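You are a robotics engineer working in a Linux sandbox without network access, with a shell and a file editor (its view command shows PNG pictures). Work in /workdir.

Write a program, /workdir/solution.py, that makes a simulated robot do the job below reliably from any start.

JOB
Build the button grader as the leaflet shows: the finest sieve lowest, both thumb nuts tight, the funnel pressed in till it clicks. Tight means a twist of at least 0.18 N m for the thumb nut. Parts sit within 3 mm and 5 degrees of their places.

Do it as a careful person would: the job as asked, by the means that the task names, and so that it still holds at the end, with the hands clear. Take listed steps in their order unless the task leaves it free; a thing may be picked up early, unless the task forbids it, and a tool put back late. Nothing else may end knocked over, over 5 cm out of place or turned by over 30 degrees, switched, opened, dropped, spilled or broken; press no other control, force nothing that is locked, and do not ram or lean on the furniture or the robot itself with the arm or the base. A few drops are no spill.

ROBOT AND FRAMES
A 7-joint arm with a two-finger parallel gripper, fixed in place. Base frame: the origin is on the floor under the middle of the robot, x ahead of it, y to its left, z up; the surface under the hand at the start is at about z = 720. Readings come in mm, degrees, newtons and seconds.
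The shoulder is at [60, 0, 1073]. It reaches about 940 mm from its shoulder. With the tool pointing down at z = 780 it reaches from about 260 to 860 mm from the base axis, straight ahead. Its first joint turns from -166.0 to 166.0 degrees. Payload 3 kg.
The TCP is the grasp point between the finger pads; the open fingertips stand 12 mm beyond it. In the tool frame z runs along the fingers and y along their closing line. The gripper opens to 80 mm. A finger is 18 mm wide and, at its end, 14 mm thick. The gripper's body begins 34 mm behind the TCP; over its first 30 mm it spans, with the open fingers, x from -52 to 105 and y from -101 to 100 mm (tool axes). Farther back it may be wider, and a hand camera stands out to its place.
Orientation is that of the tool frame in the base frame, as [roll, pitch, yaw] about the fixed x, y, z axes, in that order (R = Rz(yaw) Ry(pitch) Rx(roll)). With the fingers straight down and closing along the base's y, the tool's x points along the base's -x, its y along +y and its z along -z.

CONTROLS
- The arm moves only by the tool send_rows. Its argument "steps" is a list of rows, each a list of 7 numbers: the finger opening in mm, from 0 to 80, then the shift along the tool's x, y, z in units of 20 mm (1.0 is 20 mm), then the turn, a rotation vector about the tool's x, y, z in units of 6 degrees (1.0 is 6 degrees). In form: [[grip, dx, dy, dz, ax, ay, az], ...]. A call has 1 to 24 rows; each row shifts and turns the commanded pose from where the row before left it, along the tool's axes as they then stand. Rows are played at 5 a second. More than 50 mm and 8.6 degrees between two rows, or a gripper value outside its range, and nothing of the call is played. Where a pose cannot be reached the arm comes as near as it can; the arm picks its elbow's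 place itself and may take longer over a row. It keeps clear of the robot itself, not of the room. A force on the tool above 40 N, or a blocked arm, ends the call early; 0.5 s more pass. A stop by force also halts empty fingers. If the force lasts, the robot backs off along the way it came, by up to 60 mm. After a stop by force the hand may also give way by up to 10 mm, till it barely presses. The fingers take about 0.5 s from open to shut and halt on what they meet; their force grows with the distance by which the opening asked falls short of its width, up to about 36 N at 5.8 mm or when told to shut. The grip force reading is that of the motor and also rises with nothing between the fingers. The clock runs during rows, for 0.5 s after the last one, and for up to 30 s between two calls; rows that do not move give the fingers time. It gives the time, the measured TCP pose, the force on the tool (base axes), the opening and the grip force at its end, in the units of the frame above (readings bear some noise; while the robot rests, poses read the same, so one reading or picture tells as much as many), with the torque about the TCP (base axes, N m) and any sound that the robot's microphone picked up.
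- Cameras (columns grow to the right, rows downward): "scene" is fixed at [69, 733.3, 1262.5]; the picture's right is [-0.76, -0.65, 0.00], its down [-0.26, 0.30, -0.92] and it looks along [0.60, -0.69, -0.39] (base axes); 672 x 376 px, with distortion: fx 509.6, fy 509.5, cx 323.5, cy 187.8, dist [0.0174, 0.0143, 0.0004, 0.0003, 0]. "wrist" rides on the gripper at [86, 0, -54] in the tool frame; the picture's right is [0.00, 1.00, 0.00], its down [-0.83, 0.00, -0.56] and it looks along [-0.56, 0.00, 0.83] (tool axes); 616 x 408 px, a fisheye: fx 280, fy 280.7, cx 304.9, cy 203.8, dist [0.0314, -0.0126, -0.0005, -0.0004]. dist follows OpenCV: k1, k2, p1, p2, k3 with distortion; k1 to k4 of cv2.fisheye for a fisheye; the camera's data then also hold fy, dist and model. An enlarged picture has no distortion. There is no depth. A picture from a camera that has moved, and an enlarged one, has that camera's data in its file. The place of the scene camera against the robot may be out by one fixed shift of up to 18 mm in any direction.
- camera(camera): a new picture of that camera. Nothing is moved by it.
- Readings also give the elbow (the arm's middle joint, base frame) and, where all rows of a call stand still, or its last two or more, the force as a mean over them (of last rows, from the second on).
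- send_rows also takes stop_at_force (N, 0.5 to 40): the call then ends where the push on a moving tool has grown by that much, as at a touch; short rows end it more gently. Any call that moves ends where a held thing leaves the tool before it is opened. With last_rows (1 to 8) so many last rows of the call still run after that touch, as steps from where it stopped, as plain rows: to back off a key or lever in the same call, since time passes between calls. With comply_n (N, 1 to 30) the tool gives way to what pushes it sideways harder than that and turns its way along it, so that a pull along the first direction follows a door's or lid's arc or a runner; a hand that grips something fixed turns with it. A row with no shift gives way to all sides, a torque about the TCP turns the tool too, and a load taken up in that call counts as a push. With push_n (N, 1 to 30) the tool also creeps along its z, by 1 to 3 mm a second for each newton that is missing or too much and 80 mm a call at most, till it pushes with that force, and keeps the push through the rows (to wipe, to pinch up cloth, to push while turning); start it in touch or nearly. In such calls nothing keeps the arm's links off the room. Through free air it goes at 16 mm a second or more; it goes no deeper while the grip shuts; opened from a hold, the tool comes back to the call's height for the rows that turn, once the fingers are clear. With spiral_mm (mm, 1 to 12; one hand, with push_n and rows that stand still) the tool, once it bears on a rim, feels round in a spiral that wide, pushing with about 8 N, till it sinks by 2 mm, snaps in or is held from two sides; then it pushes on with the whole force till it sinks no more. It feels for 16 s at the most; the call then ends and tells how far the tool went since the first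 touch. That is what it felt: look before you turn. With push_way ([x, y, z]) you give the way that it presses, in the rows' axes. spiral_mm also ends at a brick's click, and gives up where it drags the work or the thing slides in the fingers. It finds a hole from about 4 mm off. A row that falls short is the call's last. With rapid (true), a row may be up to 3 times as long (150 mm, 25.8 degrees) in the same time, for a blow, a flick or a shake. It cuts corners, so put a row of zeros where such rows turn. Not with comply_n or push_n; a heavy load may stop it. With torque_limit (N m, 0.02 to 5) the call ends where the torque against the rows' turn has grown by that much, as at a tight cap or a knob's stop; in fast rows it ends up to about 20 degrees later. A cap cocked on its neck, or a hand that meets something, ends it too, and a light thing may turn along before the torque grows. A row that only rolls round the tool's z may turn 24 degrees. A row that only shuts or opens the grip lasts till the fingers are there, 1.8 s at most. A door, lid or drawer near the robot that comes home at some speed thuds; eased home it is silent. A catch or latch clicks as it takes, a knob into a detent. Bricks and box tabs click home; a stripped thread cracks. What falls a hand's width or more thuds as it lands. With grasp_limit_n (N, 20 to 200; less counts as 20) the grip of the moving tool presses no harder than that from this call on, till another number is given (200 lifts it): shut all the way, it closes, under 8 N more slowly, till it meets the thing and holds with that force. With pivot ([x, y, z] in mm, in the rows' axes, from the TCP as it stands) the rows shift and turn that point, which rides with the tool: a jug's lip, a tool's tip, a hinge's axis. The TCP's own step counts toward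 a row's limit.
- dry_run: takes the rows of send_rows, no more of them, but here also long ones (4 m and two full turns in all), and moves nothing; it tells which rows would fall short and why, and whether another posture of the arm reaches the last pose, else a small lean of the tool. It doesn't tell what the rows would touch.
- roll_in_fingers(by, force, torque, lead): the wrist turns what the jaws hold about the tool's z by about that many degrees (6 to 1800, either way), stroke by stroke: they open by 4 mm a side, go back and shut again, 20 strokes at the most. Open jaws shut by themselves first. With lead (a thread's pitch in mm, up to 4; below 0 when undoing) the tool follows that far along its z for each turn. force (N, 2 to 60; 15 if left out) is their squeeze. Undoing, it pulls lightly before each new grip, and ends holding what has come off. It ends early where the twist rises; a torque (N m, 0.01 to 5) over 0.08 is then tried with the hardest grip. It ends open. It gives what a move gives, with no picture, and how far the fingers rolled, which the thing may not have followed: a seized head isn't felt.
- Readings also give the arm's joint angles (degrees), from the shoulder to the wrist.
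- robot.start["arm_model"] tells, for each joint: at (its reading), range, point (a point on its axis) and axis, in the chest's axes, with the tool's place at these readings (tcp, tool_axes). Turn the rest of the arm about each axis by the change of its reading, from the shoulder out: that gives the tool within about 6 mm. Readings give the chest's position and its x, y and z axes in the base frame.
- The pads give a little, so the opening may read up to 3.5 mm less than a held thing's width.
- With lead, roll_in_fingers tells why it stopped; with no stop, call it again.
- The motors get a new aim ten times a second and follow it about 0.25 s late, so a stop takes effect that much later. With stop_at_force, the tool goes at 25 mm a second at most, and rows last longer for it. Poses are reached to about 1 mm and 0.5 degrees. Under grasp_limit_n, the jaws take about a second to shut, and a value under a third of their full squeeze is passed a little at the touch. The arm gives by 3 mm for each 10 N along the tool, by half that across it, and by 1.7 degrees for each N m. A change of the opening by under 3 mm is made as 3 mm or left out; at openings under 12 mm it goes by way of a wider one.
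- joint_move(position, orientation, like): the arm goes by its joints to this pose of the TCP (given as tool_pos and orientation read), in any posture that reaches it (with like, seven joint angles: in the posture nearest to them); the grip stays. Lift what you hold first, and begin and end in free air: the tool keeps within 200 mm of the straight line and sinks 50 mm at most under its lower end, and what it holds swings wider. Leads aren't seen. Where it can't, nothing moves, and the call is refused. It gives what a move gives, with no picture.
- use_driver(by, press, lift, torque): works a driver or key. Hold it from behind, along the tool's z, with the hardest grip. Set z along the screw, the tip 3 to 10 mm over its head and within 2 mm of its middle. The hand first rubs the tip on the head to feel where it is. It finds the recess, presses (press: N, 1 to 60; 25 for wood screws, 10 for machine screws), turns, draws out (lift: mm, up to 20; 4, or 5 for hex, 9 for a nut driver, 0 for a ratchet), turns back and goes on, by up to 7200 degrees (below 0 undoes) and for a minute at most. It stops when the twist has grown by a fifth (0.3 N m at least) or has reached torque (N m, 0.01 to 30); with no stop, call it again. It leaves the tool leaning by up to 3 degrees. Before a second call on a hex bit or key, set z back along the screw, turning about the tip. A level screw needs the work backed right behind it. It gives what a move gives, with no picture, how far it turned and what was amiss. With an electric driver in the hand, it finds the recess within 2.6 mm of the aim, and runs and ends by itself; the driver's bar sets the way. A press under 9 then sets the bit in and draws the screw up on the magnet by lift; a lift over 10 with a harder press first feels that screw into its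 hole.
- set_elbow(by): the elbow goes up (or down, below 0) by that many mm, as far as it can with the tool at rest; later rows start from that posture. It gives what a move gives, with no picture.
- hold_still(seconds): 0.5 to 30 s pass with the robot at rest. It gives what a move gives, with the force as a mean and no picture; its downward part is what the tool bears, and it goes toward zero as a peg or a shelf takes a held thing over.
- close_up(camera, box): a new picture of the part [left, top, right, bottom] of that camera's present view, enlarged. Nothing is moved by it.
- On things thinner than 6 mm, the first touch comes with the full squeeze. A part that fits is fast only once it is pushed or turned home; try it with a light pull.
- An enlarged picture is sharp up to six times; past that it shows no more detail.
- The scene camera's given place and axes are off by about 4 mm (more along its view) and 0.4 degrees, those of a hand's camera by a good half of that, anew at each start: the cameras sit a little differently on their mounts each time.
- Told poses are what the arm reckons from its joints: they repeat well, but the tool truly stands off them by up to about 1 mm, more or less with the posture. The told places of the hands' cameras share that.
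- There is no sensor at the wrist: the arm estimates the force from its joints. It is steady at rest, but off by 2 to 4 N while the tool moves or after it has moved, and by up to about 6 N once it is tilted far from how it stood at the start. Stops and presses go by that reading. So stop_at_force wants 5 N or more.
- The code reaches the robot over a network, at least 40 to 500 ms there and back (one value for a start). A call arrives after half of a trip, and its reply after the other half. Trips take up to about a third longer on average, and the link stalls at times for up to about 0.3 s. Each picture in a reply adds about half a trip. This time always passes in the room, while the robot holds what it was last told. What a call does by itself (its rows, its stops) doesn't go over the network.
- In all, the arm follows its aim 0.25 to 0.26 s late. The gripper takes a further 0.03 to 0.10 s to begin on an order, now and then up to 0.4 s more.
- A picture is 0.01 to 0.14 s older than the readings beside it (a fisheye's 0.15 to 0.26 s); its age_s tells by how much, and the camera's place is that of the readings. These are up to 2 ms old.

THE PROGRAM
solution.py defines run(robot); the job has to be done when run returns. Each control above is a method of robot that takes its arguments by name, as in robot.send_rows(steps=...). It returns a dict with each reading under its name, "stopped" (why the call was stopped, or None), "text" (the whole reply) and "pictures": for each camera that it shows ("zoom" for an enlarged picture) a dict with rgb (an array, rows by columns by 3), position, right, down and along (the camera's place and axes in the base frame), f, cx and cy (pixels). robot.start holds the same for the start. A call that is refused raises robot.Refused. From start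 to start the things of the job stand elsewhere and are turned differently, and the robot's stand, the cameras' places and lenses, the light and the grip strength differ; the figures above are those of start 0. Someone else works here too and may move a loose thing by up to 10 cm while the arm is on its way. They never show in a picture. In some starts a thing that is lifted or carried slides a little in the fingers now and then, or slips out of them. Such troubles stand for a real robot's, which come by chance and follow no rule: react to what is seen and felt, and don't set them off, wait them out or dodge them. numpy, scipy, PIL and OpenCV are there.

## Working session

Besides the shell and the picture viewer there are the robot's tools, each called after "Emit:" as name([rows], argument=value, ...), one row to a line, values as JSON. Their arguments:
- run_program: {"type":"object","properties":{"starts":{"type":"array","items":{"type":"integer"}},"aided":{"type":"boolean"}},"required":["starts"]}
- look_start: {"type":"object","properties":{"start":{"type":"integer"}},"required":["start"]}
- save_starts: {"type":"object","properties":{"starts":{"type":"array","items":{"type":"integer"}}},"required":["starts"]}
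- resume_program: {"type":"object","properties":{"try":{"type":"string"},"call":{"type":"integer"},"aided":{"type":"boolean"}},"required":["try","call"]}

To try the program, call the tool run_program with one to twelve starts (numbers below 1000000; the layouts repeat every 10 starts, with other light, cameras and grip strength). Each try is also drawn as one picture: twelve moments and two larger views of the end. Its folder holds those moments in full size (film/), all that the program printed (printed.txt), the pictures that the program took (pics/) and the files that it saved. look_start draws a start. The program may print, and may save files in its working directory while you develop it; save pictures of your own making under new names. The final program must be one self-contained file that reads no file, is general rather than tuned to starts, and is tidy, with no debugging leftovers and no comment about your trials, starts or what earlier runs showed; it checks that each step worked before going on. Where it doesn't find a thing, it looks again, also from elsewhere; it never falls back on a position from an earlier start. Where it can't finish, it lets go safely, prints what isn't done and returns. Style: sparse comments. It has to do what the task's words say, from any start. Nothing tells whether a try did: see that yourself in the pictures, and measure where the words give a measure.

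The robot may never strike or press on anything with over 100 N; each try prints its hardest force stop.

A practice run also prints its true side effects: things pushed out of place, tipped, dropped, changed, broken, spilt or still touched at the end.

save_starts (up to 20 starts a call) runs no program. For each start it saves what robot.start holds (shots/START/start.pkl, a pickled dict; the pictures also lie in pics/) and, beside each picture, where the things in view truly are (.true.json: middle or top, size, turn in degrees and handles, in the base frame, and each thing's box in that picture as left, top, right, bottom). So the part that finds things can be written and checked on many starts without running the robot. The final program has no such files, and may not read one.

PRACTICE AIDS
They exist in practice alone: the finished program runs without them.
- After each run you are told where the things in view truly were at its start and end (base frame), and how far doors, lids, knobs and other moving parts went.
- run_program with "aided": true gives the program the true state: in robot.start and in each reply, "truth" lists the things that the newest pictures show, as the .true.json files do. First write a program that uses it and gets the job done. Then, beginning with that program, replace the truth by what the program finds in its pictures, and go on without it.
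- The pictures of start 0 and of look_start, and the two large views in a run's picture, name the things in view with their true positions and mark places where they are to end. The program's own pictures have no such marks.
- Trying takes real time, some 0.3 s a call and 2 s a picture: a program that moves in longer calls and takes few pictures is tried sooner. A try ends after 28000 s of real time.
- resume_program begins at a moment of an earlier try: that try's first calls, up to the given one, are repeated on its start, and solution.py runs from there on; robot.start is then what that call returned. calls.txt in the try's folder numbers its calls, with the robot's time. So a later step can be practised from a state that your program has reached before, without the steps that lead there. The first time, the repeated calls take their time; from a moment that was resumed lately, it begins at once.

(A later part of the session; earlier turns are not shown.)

```bash
cd /workdir && ls -la . src dev && cat src/a_head.py src/b_vision.py
```

```text
.:
total 64
drwxr-xr-x  8 agent agent  4096 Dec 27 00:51 .
drwxr-xr-x 22 root  root   4096 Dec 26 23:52 ..
drwxr-xr-x  2 agent agent  4096 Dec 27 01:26 dev
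drwxr-xr-x  2 agent agent  4096 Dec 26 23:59 pics
drwxr-xr-x 31 agent agent  4096 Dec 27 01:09 runs
drwxr-xr-x 15 agent agent  4096 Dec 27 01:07 shots
-rw-r--r--  1 agent agent 29582 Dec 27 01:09 solution.py
drwxr-xr-x  2 agent agent  4096 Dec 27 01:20 src
drwxr-xr-x  3 agent agent  4096 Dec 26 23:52 start0

dev:
total 1856
drwxr-xr-x 2 agent agent   4096 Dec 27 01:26 .
drwxr-xr-x 8 agent agent   4096 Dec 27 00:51 ..
-rw-r--r-- 1 agent agent 207616 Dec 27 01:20 b0.pkl
-rw-r--r-- 1 agent agent 183367 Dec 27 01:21 b1.pkl
-rw-r--r-- 1 agent agent 248401 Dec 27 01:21 b2.pkl
-rw-r--r-- 1 agent agent 211264 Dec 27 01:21 b3.pkl
-rw-r--r-- 1 agent agent 218560 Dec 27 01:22 b4.pkl
-rw-r--r-- 1 agent agent 214153 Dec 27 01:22 b5.pkl
-rw-r--r-- 1 agent agent 212737 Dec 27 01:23 b6.pkl
-rw-r--r-- 1 agent agent 218161 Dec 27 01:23 b9.pkl
-rw-r--r-- 1 agent agent   1038 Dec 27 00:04 ba.py
-rw-r--r-- 1 agent agent   2365 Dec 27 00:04 ba2.py
-rw-r--r-- 1 agent agent   1223 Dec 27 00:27 body0.py
-rw-r--r-- 1 agent agent    387 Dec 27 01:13 cal0.pkl
-rw-r--r-- 1 agent agent    387 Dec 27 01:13 cal1.pkl
-rw-r--r-- 1 agent agent    387 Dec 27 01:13 cal2.pkl
-rw-r--r-- 1 agent agent    387 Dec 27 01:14 cal3.pkl
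-rw-r--r-- 1 agent agent    387 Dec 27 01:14 cal4.pkl
-rw-r--r-- 1 agent agent    387 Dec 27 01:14 cal5.pkl
-rw-r--r-- 1 agent agent    387 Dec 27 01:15 cal6.pkl
-rw-r--r-- 1 agent agent    387 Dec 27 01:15 cal9.pkl
-rw-r--r-- 1 agent agent   2233 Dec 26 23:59 cam0.py
-rw-r--r-- 1 agent agent   2272 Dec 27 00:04 fit0.py
-rw-r--r-- 1 agent agent    787 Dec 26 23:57 kin.py
-rw-r--r-- 1 agent agent   3659 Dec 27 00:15 lib0.py
-rw-r--r-- 1 agent agent    301 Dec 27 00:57 mk.py
-rw-r--r-- 1 agent agent    835 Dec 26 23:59 mont.py
-rw-r--r-- 1 agent agent    478 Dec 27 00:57 rec.py
-rw-r--r-- 1 agent agent  44921 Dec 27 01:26 sol.py
-rw-r--r-- 1 agent agent   1775 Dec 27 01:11 t.py
-rw-r--r-- 1 agent agent    707 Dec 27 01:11 t1.py
-rw-r--r-- 1 agent agent   1049 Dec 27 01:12 t2.py
-rw-r--r-- 1 agent agent    721 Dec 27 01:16 t3.py
-rw-r--r-- 1 agent agent   1279 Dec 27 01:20 t4.py
-rw-r--r-- 1 agent agent   1214 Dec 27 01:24 t5.py
-rw-r--r-- 1 agent agent    530 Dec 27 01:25 t6.py
-rw-r--r-- 1 agent agent    567 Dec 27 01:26 t7.py
-rw-r--r-- 1 agent agent    256 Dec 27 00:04 x0.npy
-rw-r--r-- 1 agent agent   1191 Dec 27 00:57 x_survey.py
-rw-r--r-- 1 agent agent   1023 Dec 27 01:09 x_t.py

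src:
total 60
drwxr-xr-x 2 agent agent  4096 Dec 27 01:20 .
drwxr-xr-x 8 agent agent  4096 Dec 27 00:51 ..
-rw-r--r-- 1 agent agent  5106 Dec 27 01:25 a_head.py
-rw-r--r-- 1 agent agent 14934 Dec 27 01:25 b_vision.py
-rw-r--r-- 1 agent agent 11158 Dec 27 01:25 c_motion.py
-rw-r--r-- 1 agent agent  8054 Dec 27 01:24 d_bench.py
-rw-r--r-- 1 agent agent  5669 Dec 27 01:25 e_plan.py
"""Builds the button grader: pan, five sieves, lid, clamp bar, two thumb nuts, funnel.

Lengths are in mm and angles in degrees. A part's frame has its origin in the middle of
its underside and z along its axis.
"""
from dataclasses import dataclass, field
from functools import cache
from itertools import product

import cv2
import numpy as np
from scipy import ndimage
from scipy.optimize import linear_sum_assignment
from scipy.spatial import Delaunay, cKDTree
from scipy.spatial.transform import Rotation

TABLE = 720.0
UP = np.array([0.0, 0.0, 1.0])
SHOULDER = np.array([60.0, 0.0, 1073.0])
ROD_OFFSET, ROD_TOP, PLATE_TOP = 68.0, 184.0, 12.0
STACK_PITCH, BAR_SEAT, FUNNEL_SEAT, THREAD_TOP, THREAD_LEAD = 22.0, 155.0, 165.0, 172.0, 1.0
WALL_RADIUS = 43.4
RINGS = ("catch pan", "blue sieve", "green sieve", "yellow sieve", "orange sieve", "red sieve")
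HUES = {"blue sieve": 222, "green sieve": 145, "yellow sieve": 48, "orange sieve": 24, "red sieve": 356}
NUTS = ("first thumb nut", "second thumb nut")
ORDER = RINGS + ("sieve lid", "clamp bar") + NUTS + ("funnel",)


class Failed(Exception):
    """A step that did not work."""


# ---------------------------------------------------------------- geometry

def heading(angle):
    a = np.radians(angle)
    return np.stack([np.cos(a), np.sin(a), np.zeros_like(a)], axis=-1)


def azimuth(v):
    return np.degrees(np.arctan2(v[..., 1], v[..., 0]))


def wrap(angle, period=360.0):
    return (angle + period / 2) % period - period / 2


def unit(v):
    return v / (np.linalg.norm(v, axis=-1, keepdims=True) + 1e-12)


def turn(vector):
    return Rotation.from_rotvec(vector, degrees=True).as_matrix()


def rotvec(matrix):
    return Rotation.from_matrix(matrix).as_rotvec(degrees=True)


def flat(v):
    return np.asarray(v, float) * [1, 1, 0]


@dataclass
class Pose:
    p: np.ndarray
    R: np.ndarray = field(default_factory=lambda: np.eye(3))

    def __matmul__(self, other):
        return Pose(self.p + self.R @ other.p, self.R @ other.R)

    def inverse(self):
        return Pose(-self.R.T @ self.p, self.R.T)

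    def points(self, local):
        return np.asarray(local, float) @ self.R.T + self.p

    def shifted(self, by):
        return Pose(self.p + by, self.R)

    @property
    def yaw(self):
        return azimuth(self.R[:, 0])

    @property
    def tilt(self):
        return np.degrees(np.arccos(min(1.0, abs(self.R[2, 2]))))


def upright(xy, height=0.0, yaw=0.0):
    return Pose(np.array([xy[0], xy[1], TABLE + height]), turn(UP * yaw))


def pointing_down(yaw, pitch=0.0):
    """Tool axes with x towards yaw, leaning by pitch about the closing line."""
    yaw, pitch = np.broadcast_arrays(np.asarray(yaw, float), np.asarray(pitch, float))
    angles = np.stack([np.full(yaw.shape, 180.0), -pitch, yaw], axis=-1)
    return Rotation.from_euler("xyz", angles, degrees=True).as_matrix()


@dataclass
class Shape:
    """The edges of a part as a camera sees them from above."""
    radius: float
    height: float
    circles: tuple          # x, radius, z
    slab: tuple = ()        # half length, half width, z
    walls: tuple = ()       # x, radius, lowest z, highest z

    def top_edges(self):
        points, tangents = [], []
        for x, radius, z in self.circles:
            a = np.linspace(0, 360, int(np.clip(2.2 * radius, 16, 72)), endpoint=False)
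            points.append(heading(a) * radius + [x, 0, z])
            tangents.append(heading(a + 90))
        if self.slab:
            for k in range(4):
                along, out = self.slab[k % 2], self.slab[1 - k % 2]
                s = np.linspace(4 - along, along - 4, int(along / 2.5))[:, None]
                points.append(heading(90.0 * k) * s + heading(90.0 * k + 90) * out + UP * self.slab[2])
                tangents.append(heading(90.0 * k) + 0 * s)
        return np.vstack(points), np.vstack(tangents)

    def edges(self, eye):
        points, tangents = ([a] for a in self.top_edges())
        for x, radius, low, high in self.walls:
            centre = np.array([x, 0.0, 0.0])
            distance = np.linalg.norm(flat(eye - centre))
            z = np.linspace(low, high, int(np.clip((high - low) / 3, 4, 24)))[:, None]
            for side in (-1, 1):
                a = azimuth(eye - centre) + side * np.degrees(np.arccos(min(1.0, radius / distance)))
                points.append(centre + heading(a) * radius + UP * z)
                tangents.append(UP + 0 * z)
        return np.vstack(points), np.vstack(tangents)


SHAPES = {
    "base": Shape(100, 18, ((0, 47, 18), (0, 42, 18)), (84.1, 54.3, 10.6),
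                  ((-ROD_OFFSET, 3.35, 25, 155), (ROD_OFFSET, 3.35, 25, 155))),
    "ring": Shape(45, 28, ((0, 45, 28), (0, 41.85, 28))),
    "lid": Shape(45, 34, ((0, 45, 11), (0, 18, 34), (0, 15.3, 34))),
    "bar": Shape(86, 10, ((0, 19.5, 10), (-ROD_OFFSET, 4.3, 10), (ROD_OFFSET, 4.3, 10)), (82.1, 27.1, 10)),
    "nut": Shape(13.5, 14, ((0, 13.2, 14), (0, 3.1, 14))),
    "funnel": Shape(29, 43, ((0, 29, 43), (0, 26.7, 43))),
}


def kind_of(name):
    return "ring" if name in RINGS else name.split()[-1]


# ---------------------------------------------------------------- pictures

def finger_balls(opening):
    """Spheres (x, y, z, radius) that cover both fingers, in tool axes."""
    one = [(x, y, z, 5.0) for x in (-4.5, 4.5) for y in (4.5, 9.5) for z in (7.0, 0.0)]
    one += [(0, 9, -6, 10.0), (0, 17, -16, 11.0), (0, 22, -27, 12.0)]
    one = np.array(one) + np.multiply.outer(opening, [[0, 0.5, 0, 0]])
    return np.concatenate([one, one * [1, -1, 1, 1]], axis=-2)


class View:
    """A picture of the hand camera. mount is the shared correction of that camera's place."""

    def __init__(self, picture, tool, opening, mount):
        self.rgb, self.tool, self.mount = picture["rgb"], tool, mount
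        self.told_position = np.array(picture["position"], float)
        u, _, vt = np.linalg.svd(np.array([picture[k] for k in ("right", "down", "along")], float))
        self.told_axes = u @ vt
        self.f = np.array([picture["f"], picture.get("fy", picture["f"])])
        self.centre = np.array([picture["cx"], picture["cy"]])
        self.fisheye = np.array(picture["dist"]) if picture.get("model") == "fisheye" else None
        self.tone = cv2.GaussianBlur(np.sqrt(self.rgb.astype(np.float32) + 8) * 16, (0, 0), 0.8)
        self.open = self.unblocked(opening)

    def camera(self, change=0.0):
        mount = self.mount + change
        return self.told_position + mount[:3] @ self.told_axes, turn(mount[3:]) @ self.told_axes

    def bend(self, angle):
        return 1 + sum(k * angle ** (2 * i + 2) for i, k in enumerate(self.fisheye))

    def project(self, points, change=0.0):
        position, axes = self.camera(change)
        c = (points - position) @ axes.T
        if self.fisheye is None:
            return c[..., :2] / np.maximum(c[..., 2:], 1e-3) * self.f + self.centre
        off_axis = np.linalg.norm(c[..., :2], axis=-1, keepdims=True) + 1e-9
        angle = np.minimum(np.arctan2(off_axis, c[..., 2:]), 1.4)
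        return c[..., :2] / off_axis * angle * self.bend(angle) * self.f + self.centre

    def rays(self, pixels):
        x = (pixels - self.centre) / self.f
        if self.fisheye is not None:
            angle = seen = np.linalg.norm(x, axis=-1, keepdims=True) + 1e-9
            for _ in range(5):
                angle = seen / self.bend(angle)
            x = x / seen * np.tan(np.minimum(angle, 1.5))
        return unit(np.concatenate([x, np.ones_like(x[..., :1])], axis=-1)) @ self.camera()[1]

    def grid(self, step=1):
        rows, columns = np.mgrid[:self.rgb.shape[0]:step, :self.rgb.shape[1]:step]
        return np.stack([columns, rows], axis=-1).astype(float)

    def unblocked(self, opening):
        """1 where the picture shows the room rather than the hand or the lens's rim."""
        rays = self.rays(self.grid(2))
        position, axes = self.camera()
        free = rays @ axes[2] > np.cos(1.07)
        rays, eye = rays @ self.tool.R, self.tool.inverse().points(position)
        free &= rays[..., 2] > -0.36 * rays[..., 0]
        for ball in finger_balls(opening):
            to_ball = ball[:3] - eye
            free &= rays @ unit(to_ball) < np.sqrt(1 - (ball[3] + 0.8) ** 2 / (to_ball @ to_ball))
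        free = cv2.resize(free.astype(np.float32), self.rgb.shape[1::-1], interpolation=cv2.INTER_NEAREST)
        return cv2.erode(free, np.ones((5, 5)), borderValue=0)

    def colours(self, points):
        pixels = self.project(points)[None]
        return sample(self.rgb, pixels)[0][sample(self.open, pixels)[0] > 0.9].astype(float)


def sample(image, pixels, method=cv2.INTER_LINEAR):
    return cv2.remap(image, np.clip(pixels, -9, 9999).astype(np.float32), None, method)


class Chart:
    """Edge directions on level planes round a point, pooled over several views."""

    def __init__(self, views, centre, reach, step):
        self.views, self.step, self.layers = views, step, {}
        self.size = 8 * int(np.ceil(reach / step / 4))
        self.origin = np.array(centre[:2]) - (self.size - 1) * step / 2

    def cells(self, points):
        return (np.asarray(points)[..., :2] - self.origin) / self.step

    def rectified(self, view, z):
        """The view as it would lie on the plane at height z, and its weight there."""
        s = (np.arange(-1, self.size // 8 + 1) * 8 + 3.5) * self.step
        points = np.stack(np.meshgrid(s + self.origin[0], s + self.origin[1], [TABLE + z]), axis=-1)[:, :, 0]
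        to_eye = view.camera()[0] - points
        sharpness = view.f[0] * to_eye[..., 2] / (to_eye ** 2).sum(axis=-1) * self.step
        coarse = np.dstack([view.project(points).clip(-2000, 3000), np.minimum(sharpness, 1) ** 2])
        fine = cv2.resize(coarse.astype(np.float32), None, fx=8, fy=8)[8:-8, 8:-8]
        blur = 0.4 * sharpness.max()
        tone = cv2.GaussianBlur(view.tone, (0, 0), blur) if blur > 0.6 else view.tone
        return sample(tone, fine[..., :2]), (sample(view.open, fine[..., :2]) > 0.99) * fine[..., 2]

    def layer(self, z):
        if z not in self.layers:
            total, weights = 0, 1e-3
            for view in self.views:
                image, weight = self.rectified(view, z)
                gx, gy = (cv2.Sobel(image, -1, *d, scale=1 / 8) for d in ((1, 0), (0, 1)))
                xx, yy, xy = (gx * gx).sum(axis=2), (gy * gy).sum(axis=2), (gx * gy).sum(axis=2)
                total = total + (xx - yy + 2j * xy) * (weight / (xx + yy + 30))
                weights = weights + weight
            self.layers[z] = total / weights
        return self.layers[z]

    def match(self, points, tangents, xy):
        """How well the edges agree with the chart when shifted to each of the places xy."""
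        normals = -np.exp(-2j * np.radians(azimuth(tangents)))
        cells = np.rint(self.cells(xy[:, None] + points[:, :2])).astype(int).clip(0, self.size - 1)
        return (self.layer(points[0, 2])[cells[..., 1], cells[..., 0]] * normals).real.mean(axis=1)

    def roundness(self, radius, z):
        half = int(radius / self.step) + 2
        y, x = np.mgrid[-half:half + 1, -half:half + 1]
        band = np.maximum(0, 1 - abs(np.hypot(x, y) - radius / self.step))
        kernel = band / band.sum() * np.exp(2j * np.arctan2(y, x))
        return sum(cv2.filter2D(np.float32(part(self.layer(z))), -1, np.float32(part(kernel)))
                   for part in (np.real, np.imag)).clip(0.01)

    def find(self, kind, count):
        """The best places for a kind of part on the table, as (score, pose)."""
        shape = SHAPES[kind]
        circles = [(radius, z) for x, radius, z in shape.circles if x == 0]
        score = np.prod([self.roundness(*circle) for circle in circles], axis=0) ** (1 / len(circles))
        peaks = np.argwhere(score == ndimage.maximum_filter(score, int(circles[0][0] / self.step)))
        peaks = peaks[np.argsort(-score[tuple(peaks.T)])[:count * (6 if shape.slab else 1)]]
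        found = []
        for row, column in peaks:
            xy, yaw, value = self.origin + np.array([column, row]) * self.step, 0.0, score[row, column]
            if shape.slab:
                near = xy + np.mgrid[-2:3, -2:3].reshape(2, -1).T * self.step
                outline = Shape(0, 0, (), shape.slab).top_edges()
                table = np.array([self.match(*(a @ R.T for a in outline), near)
                                  for R in turn(np.arange(0, 180, 1.5)[:, None] * UP)])
                i, j = np.unravel_index(table.argmax(), table.shape)
                xy, yaw, value = near[j], 1.5 * i, np.cbrt(value * max(table.max(), 0) ** 2)
            found.append((float(value), upright(xy, 0, yaw)))
        return sorted(found, key=lambda item: -item[0])[:count]


class EdgeFit:
    """Lays a shape's edges on the edges in pictures, by moving its pose and the camera's mount.

    spread is the doubt about the pose: shifts along and turns about its own axes, through pivot.
    """

    def __init__(self, views, shape, pose, spread, pivot=(0, 0, 0), mount_spread=(0,) * 6):
        self.views, self.shape, self.start = views, shape, pose
        self.pivot = np.array(pivot, float)
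        self.spread = np.r_[spread, mount_spread].astype(float)
        self.free = np.flatnonzero(self.spread)
        self.random = np.random.default_rng(0)

    def expand(self, x):
        change = np.zeros(12)
        change[self.free] = x * self.spread[self.free]
        R = turn(change[3:6])
        return self.start @ Pose(self.pivot + change[:3] - R @ self.pivot, R), change[6:]

    def probe(self, x, scale):
        """Edge strengths along the normals of the shape's edges, and how these move with x."""
        pose, mount = self.expand(x)
        nudged = [self.expand(x + 0.01 * e) for e in np.eye(len(x))]
        rows = []
        for view in self.views:
            points, tangents = self.shape.edges(pose.inverse().points(view.camera(mount)[0]))
            pixels = view.project(pose.points(points), mount)
            seen = sample(view.open, pixels[None])[0] > 0.9
            points, tangents, pixels = points[seen], tangents[seen], pixels[seen]
            along = unit(view.project(pose.points(points + 0.1 * tangents), mount) - pixels)
            normal = along[:, ::-1] * [1, -1]
            slopes = [((view.project(p.points(points), m) - pixels) * normal).sum(axis=1) for p, m in nudged]
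            rows.append((view, pixels, along, normal, np.stack(slopes, axis=1) * 100))
        slopes = np.vstack([row[-1] for row in rows])
        if len(slopes) < 20:
            raise Failed("the part is out of sight")
        typical = scale * np.median(np.linalg.norm(slopes, axis=1))
        width = int(np.clip(3.5 * typical, 4, 90))
        offsets = np.arange(-width - 0.5, width + 0.6, 0.5)[:, None]
        strengths = []
        for view, pixels, along, normal, _ in rows:
            if len(pixels):
                line = pixels[:, None] + normal[:, None] * offsets
                strips = [sample(view.tone, line + k * along[:, None], cv2.INTER_CUBIC) for k in (-2, 0, 2)]
                mean = sum(strips) / 3
                across = np.linalg.norm(mean[:, 2:] - mean[:, :-2], axis=2)
                lengthwise = np.linalg.norm(strips[2] - strips[0], axis=2)[:, 1:-1] / 4
                strengths.append(np.maximum(across - lengthwise, 0) * sample(view.open, line[:, 1:-1]))
        g = np.vstack(strengths)
        peak = np.zeros_like(g)
        peak[:, 1:-1] = (g[:, 1:-1] > g[:, :-2]) & (g[:, 1:-1] >= g[:, 2:])
        return slopes, g, peak * g ** 2 / (g ** 2 + 36), width, typical

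    def search(self, x, scale, count):
        """Good places near x, found by drawing many and breeding the best."""
        slopes, _, peaks, width, typical = self.probe(x, scale)
        sigma = 2 * max(0.7, typical / 5)
        table = np.minimum(ndimage.gaussian_filter1d(peaks, sigma, axis=1) * sigma * 2.5,
                           ndimage.maximum_filter1d(peaks, int(6 * sigma), axis=1))
        table[:, [0, -1]] = 0
        rows = np.arange(len(slopes))

        def value(steps):
            index = np.rint(2 * (steps @ slopes.T + width)).astype(int).clip(0, 2 * width * 2)
            return table[rows, index].mean(axis=1) - 0.003 * ((x + steps) ** 2).sum(axis=1)

        steps = self.random.normal(size=(min(4000, 150 * 2 ** len(x)), len(x))) * scale
        for narrowing in (0.3, 0.15):
            best = steps[np.argsort(-value(steps))[:10 * count]]
            brood = best[:, None] + self.random.normal(size=(len(best), 40, len(x))) * scale * narrowing
            brood[:, 0] = best
            steps = brood[np.arange(len(best)), value(brood.reshape(-1, len(x))).reshape(len(best), -1).argmax(1)]
        chosen = []
        for step in steps[np.argsort(-value(steps))]:
            if len(chosen) < count and all(abs(slopes @ (step - c)).mean() > sigma / 2 for c in chosen):
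                chosen.append(step)
        return [x + step for step in chosen], typical

    def polish(self, x):
        for tolerance in (1.5, 1.0, 0.7, 0.7):
            slopes, g, peaks, width, _ = self.probe(x, 0.0)
            offsets, rows = np.arange(g.shape[1]) / 2 - width, np.arange(len(g))
            i = (peaks / (1 + (offsets / tolerance) ** 2)).argmax(axis=1).clip(1, g.shape[1] - 2)
            a, b, c = g[rows, i - 1], g[rows, i], g[rows, i + 1]
            miss = offsets[i] + np.clip(0.25 * (a - c) / np.minimum(a - 2 * b + c, -1e-6), -0.3, 0.3)
            weight = peaks[rows, i] / (1 + (miss / tolerance) ** 2) ** 2
            x = x + np.linalg.solve(slopes.T @ (slopes * weight[:, None]) + np.eye(len(x)),
                                    slopes.T @ (weight * miss) - x)
        return float(np.mean(peaks[rows, i] * np.exp(-0.5 * miss ** 2))), x

    def solve(self):
        """Returns the share of edges that were met, the pose and the change of the mount."""
        zero = np.zeros(len(self.free))
        guesses, first = self.search(zero, 1.0, 5)
        results = []
        for x in guesses + [zero]:
            scale = 0.3
            while first * scale > 0.8:
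                x, scale = self.search(x, scale, 1)[0][0], scale * 0.35
            results.append(self.polish(x))
        score, x = max(results, key=lambda r: r[0] - 0.002 * r[1] @ r[1])
        return (score, *self.expand(x))


def fit(views, kind, pose, spread, pivot=(0, 0, 0)):
    try:
        return EdgeFit(views, SHAPES[kind], pose, spread, pivot).solve()[:2]
    except Failed:
        return 0.0, pose




def depth_points(a, b):
    """Points of the room that two nearby views agree on."""
    def local(image):
        return cv2.blur(image, (9, 9))

    def detail(image):
        return image - local(image)

    eye, rays = a.camera()[0], a.rays(a.grid(4))
    first, second = (detail(view.tone.mean(axis=2)) for view in (a, b))
    nearness = np.linspace(1 / 900, 1 / 170, 90)
    agreement = []
    for n in nearness:
        pixels = cv2.resize(b.project(eye + rays / n).astype(np.float32), None, fx=4, fy=4)
        pixels = np.roll(pixels, (-1, -1), (0, 1)) / 2 + np.roll(pixels, (-2, -2), (0, 1)) / 2
        other = sample(second, pixels)
        score = local(first * other) / np.sqrt((local(first ** 2) + 0.5) * (local(other ** 2) + 0.5))
        agreement.append((score * local(a.open * sample(b.open, pixels)))[::4, ::4])
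    agreement = np.array(agreement)
    best, score = agreement.argmax(axis=0), agreement.max(axis=0)
    rivals = np.where(abs(np.arange(len(nearness))[:, None, None] - best) > 4, agreement, -1).max(axis=0)
    sure = (score > 0.75) & (score > rivals + 0.25) & (best > 0) & (best < len(nearness) - 1)
    sure &= abs(best - ndimage.median_filter(best, 3)) <= 1
    before, after = (np.take_along_axis(agreement, (best + k).clip(0, len(nearness) - 1)[None], 0)[0] for k in (-1, 1))
    peak = best + 0.5 * (before - after) / np.minimum(before + after - 2 * score, -1e-3)
    return eye + rays[sure] / np.interp(peak[sure], np.arange(len(nearness)), nearness)[:, None]
```

```bash
cd /workdir && cat src/c_motion.py
```

```text
# ---------------------------------------------------------------- the arm and the room it needs

def ball_row(a, b, radius, count):
    return np.c_[np.linspace(a, b, count), np.full(count, radius)]


FOREARM_BALLS = np.vstack([ball_row((0, -10, 0), (0, 82, 0), 51.5, 6), ball_row((0, 82, -40), (0, 60, -200), 40, 5),
                           ball_row((0, 20, -220), (0, 0, -320), 60, 3)])
WRIST_BALLS = np.vstack([ball_row((-88, 0, -45), (-88, 0, 72), 49, 6), ball_row((-30, 0, -5), (-60, 0, -15), 52, 2)])
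HAND_BALLS = np.vstack([ball_row((0, -80, -55), (0, 80, -55), 23, 13), ball_row((0, -80, -90), (0, 85, -90), 26, 9),
                        ball_row((40, -40, -128), (54, -54, -128), 27, 2), ball_row((40, 0, -95), (75, 0, -80), 10, 4),
                        ball_row((91, 0, -62), (91, 0, -76), 20, 2), ball_row((-38, -8, -64), (-38, 8, -64), 19, 2),
                        ball_row((-38, -8, -88), (-38, 8, -88), 19, 2)])
UPPER_ARM, FOREARM, LONGEST_REACH = 326.6, 392.8, 715.5
ROLL_RANGE, MAST_AZIMUTH = (-200.0, 110.0), 143.0


def arm_balls(p, R, opening):
    """Spheres round the fingers, hand, wrist and forearm at n tool poses, and the reach left over."""
    z = R[..., 2]
    flange = p - 207 * z
    back = inward = unit(flat(SHOULDER - flange))
    for _ in range(3):
        lead = back + 0.15 * inward
        offset = unit(lead - (lead * z).sum(axis=-1, keepdims=True) * z)
        wrist = flange + 88 * offset
        reach = np.linalg.norm(SHOULDER - wrist, axis=-1)
        corner = (FOREARM ** 2 + reach ** 2 - UPPER_ARM ** 2) / (2 * FOREARM * reach)
        slope = np.arcsin((SHOULDER - wrist)[:, 2] / reach) + np.arccos(corner.clip(-1, 1)) + np.radians(12.1)
        back = unit(flat(SHOULDER - wrist)) * np.cos(slope)[:, None] + UP * np.sin(slope)[:, None]
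    side = np.cross(z, offset)
    links = ((p, R, finger_balls(opening + 0 * reach)), (p, R, HAND_BALLS[None]),
             (wrist, np.stack([offset, side, z], axis=-1), WRIST_BALLS[None]),
             (wrist, np.stack([np.cross(back, side), side, -back], axis=-1), FOREARM_BALLS[None]))
    centres = [origin[:, None] + balls[..., :3] @ axes.swapaxes(1, 2) for origin, axes, balls in links]
    return np.hstack(centres), np.hstack([balls[0, :, 3] for _, _, balls in links]), LONGEST_REACH - reach


def polar(p, R):
    """Tool poses as azimuth, radius and height about the shoulder, two angles of lean, and roll."""
    angle = azimuth(p - SHOULDER)
    local = turn(-angle[..., None] * UP) @ R
    axis = np.cross(-UP, local[..., 2])
    lean = unit(axis) * np.degrees(np.arccos((-local[..., 2, 2:]).clip(-1, 1)))
    roll = wrap(225 - azimuth((turn(-lean) @ local)[..., 0])) - 45
    return np.stack([angle, np.linalg.norm(flat(p - SHOULDER), axis=-1), p[..., 2], lean[..., 0], lean[..., 1], roll], -1)


def from_polar(c):
    c = np.asarray(c, float)
    p = flat(SHOULDER) + heading(c[..., 0]) * c[..., 1:2] + UP * c[..., 2:3]
    return p, turn(c[..., :1] * UP) @ turn(c[..., 3:] * [1, 1, 0]) @ pointing_down(180 - c[..., 5])


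def eased(count):
    """Fractions of a way that start and end gently."""
    steps = np.minimum(np.minimum(np.arange(count) + 1, count - np.arange(count)), 3)
    return np.cumsum(steps) / steps.sum()


def swing(start, goal):
    """Tool poses from start to goal round the shoulder, one for each row."""
    a, b = polar(start.p, start.R), polar(goal.p, goal.R)
    change = b - a
    way = np.linalg.norm([np.radians(change[0]) * max(a[1], b[1]), change[1], change[2]])
    angle = abs(change[0] - change[5]) + np.linalg.norm(change[3:5])
    return from_polar(a + eased(int(max(way / 42, angle / 7.5)) + 3)[:, None] * change)


class Room:
    """What stands on and round the table: upright blocks with round corners, and loose points."""

    def __init__(self, blocks, cloud=None):
        self.blocks, self.cloud = blocks, cloud

    def gaps(self, centres, radii):
        gap = np.full(centres.shape[:-1], 99.0)
        for pose, half, corner, top in self.blocks:
            local = (centres - pose.p)[..., :2] @ turn(UP * pose.yaw)[:2, :2]
            beside = np.linalg.norm(np.maximum(abs(local) - half, 0), axis=-1) - corner
            gap = np.minimum(gap, np.hypot(np.maximum(beside, 0), np.maximum(centres[..., 2] - pose.p[2] - top, 0)))
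        if self.cloud is not None:
            gap = np.minimum(gap, self.cloud.query(centres, distance_upper_bound=99)[0])
        return gap - radii

    def clearance(self, p, R, opening, load=None):
        """The least gap that the arm leaves at each pose; below zero where it can't be there."""
        centres, radii, spare = arm_balls(p, R, opening)
        gaps, fingers = self.gaps(centres, radii), len(finger_balls(0))
        gaps[:, :fingers] = 2 * gaps[:, :fingers] - 2
        gaps[:, fingers:] = np.minimum(gaps, 1.5 * (centres[..., 2] - TABLE - radii))[:, fingers:]
        least = gaps.min(axis=1)
        if load is not None:
            least = np.minimum(least, self.gaps(p[:, None] + load @ R.swapaxes(1, 2), 0).min(axis=1))
        roll = polar(p, R)[:, 5]
        return np.where((spare > 0) & (roll > ROLL_RANGE[0]) & (roll < ROLL_RANGE[1]), least, -99.0)


class Arm:
    def __init__(self, robot):
        self.robot, self.state = robot, robot.start
        self.opening, self.mount = float(min(80, round(self.width))), np.zeros(6)

    @property
    def pose(self):
        R = Rotation.from_euler("xyz", self.state["orientation"], degrees=True).as_matrix()
        return Pose(np.array(self.state["tool_pos"], float), R)

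    @property
    def width(self):
        return self.state["gripper_width"]

    def call(self, control, **arguments):
        """Runs a control and returns why it stopped, if it did."""
        try:
            self.state = getattr(self.robot, control)(**arguments)
        except self.robot.Refused as refusal:
            raise Failed(f"{control} was refused: {refusal}") from None
        return self.state["stopped"]

    def follow(self, path, **options):
        while path:
            rows, here = [], self.pose
            while path and len(rows) < 24:
                step = here.inverse() @ path[0]
                share = 1 / max(1, np.linalg.norm(step.p) / 48, np.linalg.norm(rotvec(step.R)) / 8.3)
                shift, spin = step.p * share, rotvec(step.R) * share
                rows.append([self.opening, *(shift / 20).tolist(), *(spin / 6).tolist()])
                here, path = here @ Pose(shift, turn(spin)), path[int(share == 1):]
            if self.call("send_rows", steps=rows, **options):
                return self.state["stopped"]
        return None

    def line(self, goal, pace, **options):
        """Goes straight to goal, by pace mm in each row."""
        start = self.pose
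        shift, spin = goal.p - start.p, rotvec(goal.R @ start.R.T)
        count = int(max(np.linalg.norm(shift) / pace, np.linalg.norm(spin) / 6)) + 1
        shares = eased(count + 2) if pace > 20 and count > 1 else np.arange(1, count + 1) / count
        return self.follow([Pose(start.p + s * shift, turn(s * spin) @ start.R) for s in shares], **options)

    def move(self, goal, tolerance=3.0, pace=35):
        """Goes straight to goal through free air and makes sure of getting there."""
        for attempt in range(4):
            miss = self.pose.inverse() @ goal
            if np.linalg.norm(miss.p) < tolerance and np.linalg.norm(rotvec(miss.R)) < 0.7 * tolerance:
                return
            if self.line(goal, pace):
                raise Failed(f"the arm stopped: {self.state['stopped']}")
        if np.linalg.norm(self.pose.p - goal.p) > tolerance + 3:
            raise Failed("the arm fell short")

    def travel(self, goal, room, load=None, tolerance=3.0):
        """Rises as far as the room needs, swings over and comes down on goal."""
        start, options = self.pose, []
        for height in min(start.p[2], goal.p[2]) + np.arange(0, 420, 20):
            ends = [end.shifted(UP * max(0, height - end.p[2])) for end in (start, goal)]
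            p, R = swing(*ends)
            options.append((min(room.clearance(p, R, self.opening, load).min(), 25), -height, ends[0], p, R))
            if options[-1][0] == 25:
                break
        _, _, top, p, R = max(options, key=lambda option: option[:2])
        self.move(top, tolerance=8.0)
        if self.follow([Pose(*pose) for pose in zip(p, R)]):
            raise Failed(f"the arm stopped: {self.state['stopped']}")
        self.move(goal, tolerance)

    def move_joints(self, place, like):
        """Goes by the joints to a polar pose, elbow up; False where the arm finds no way."""
        p, R = from_polar(place)
        angles = Rotation.from_matrix(R).as_euler("xyz", degrees=True)
        try:
            self.call("joint_move", position=p.tolist(), orientation=angles.tolist(),
                      like=[float(a) for a in (place[0], like[0], 0, like[1], 0, like[2], place[5])])
        except Failed:
            return False
        return True

    def straighten(self):
        """Brings the elbow over the line from shoulder to hand, as arm_balls takes it to be."""
        joints = self.state["joint angles"]
        if abs(joints[2]) > 7 and not self.move_joints(polar(self.pose.p, self.pose.R), joints[1::2]):
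            self.call("set_elbow", by=100)

    def leave_start(self, place):
        if self.move_joints(place, (0, 115, 65)):
            return
        here = polar(self.pose.p, self.pose.R)
        if here[0] > MAST_AZIMUTH - 30:
            # The forearm lies behind the pedestal's mast: back off, fold up and pass inside it.
            for angle, radius, z in ((max(here[0], MAST_AZIMUTH + 3), 540, here[2]), (174, 500, 1180),
                                     (176, 300, 1350), (176, 110, 1450)):
                self.follow([Pose(*pose) for pose in zip(*swing(self.pose, Pose(*from_polar([angle, radius, z, 0, 0, 90]))))])
                for _ in range(2):
                    self.call("set_elbow", by=200)
            self.move_joints([min(place[0], 80), 110, 1450, 0, 0, 90], (-45, 95, 130))
            self.move_joints(place, (0, 115, 65))

    def grip(self, opening):
        self.opening = float(opening)
        self.call("send_rows", steps=[[self.opening, 0, 0, 0, 0, 0, 0]] * 2)

    def look(self):
        self.call("hold_still", seconds=0.5)
        return View(self.robot.camera(camera="wrist")["pictures"]["wrist"], self.pose, self.width, self.mount)

    def zoom(self, view, point, size):
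        """An enlarged picture of what lies round a point in view, in a list; empty if that is out of sight."""
        limits = np.array(view.rgb.shape[1::-1])
        middle = view.project(point)
        half = np.clip(view.f[0] * size / np.linalg.norm(point - view.camera()[0]) / 2, 40, 190)
        if (middle < 10).any() or (middle > limits - 10).any():
            return []
        middle = middle.clip(half, limits - half)
        box = np.r_[middle - half, middle + half].astype(int).tolist()
        picture = self.robot.close_up(camera="wrist", box=box)["pictures"]["zoom"]
        return [View(picture, self.pose, self.width, self.mount)]
```

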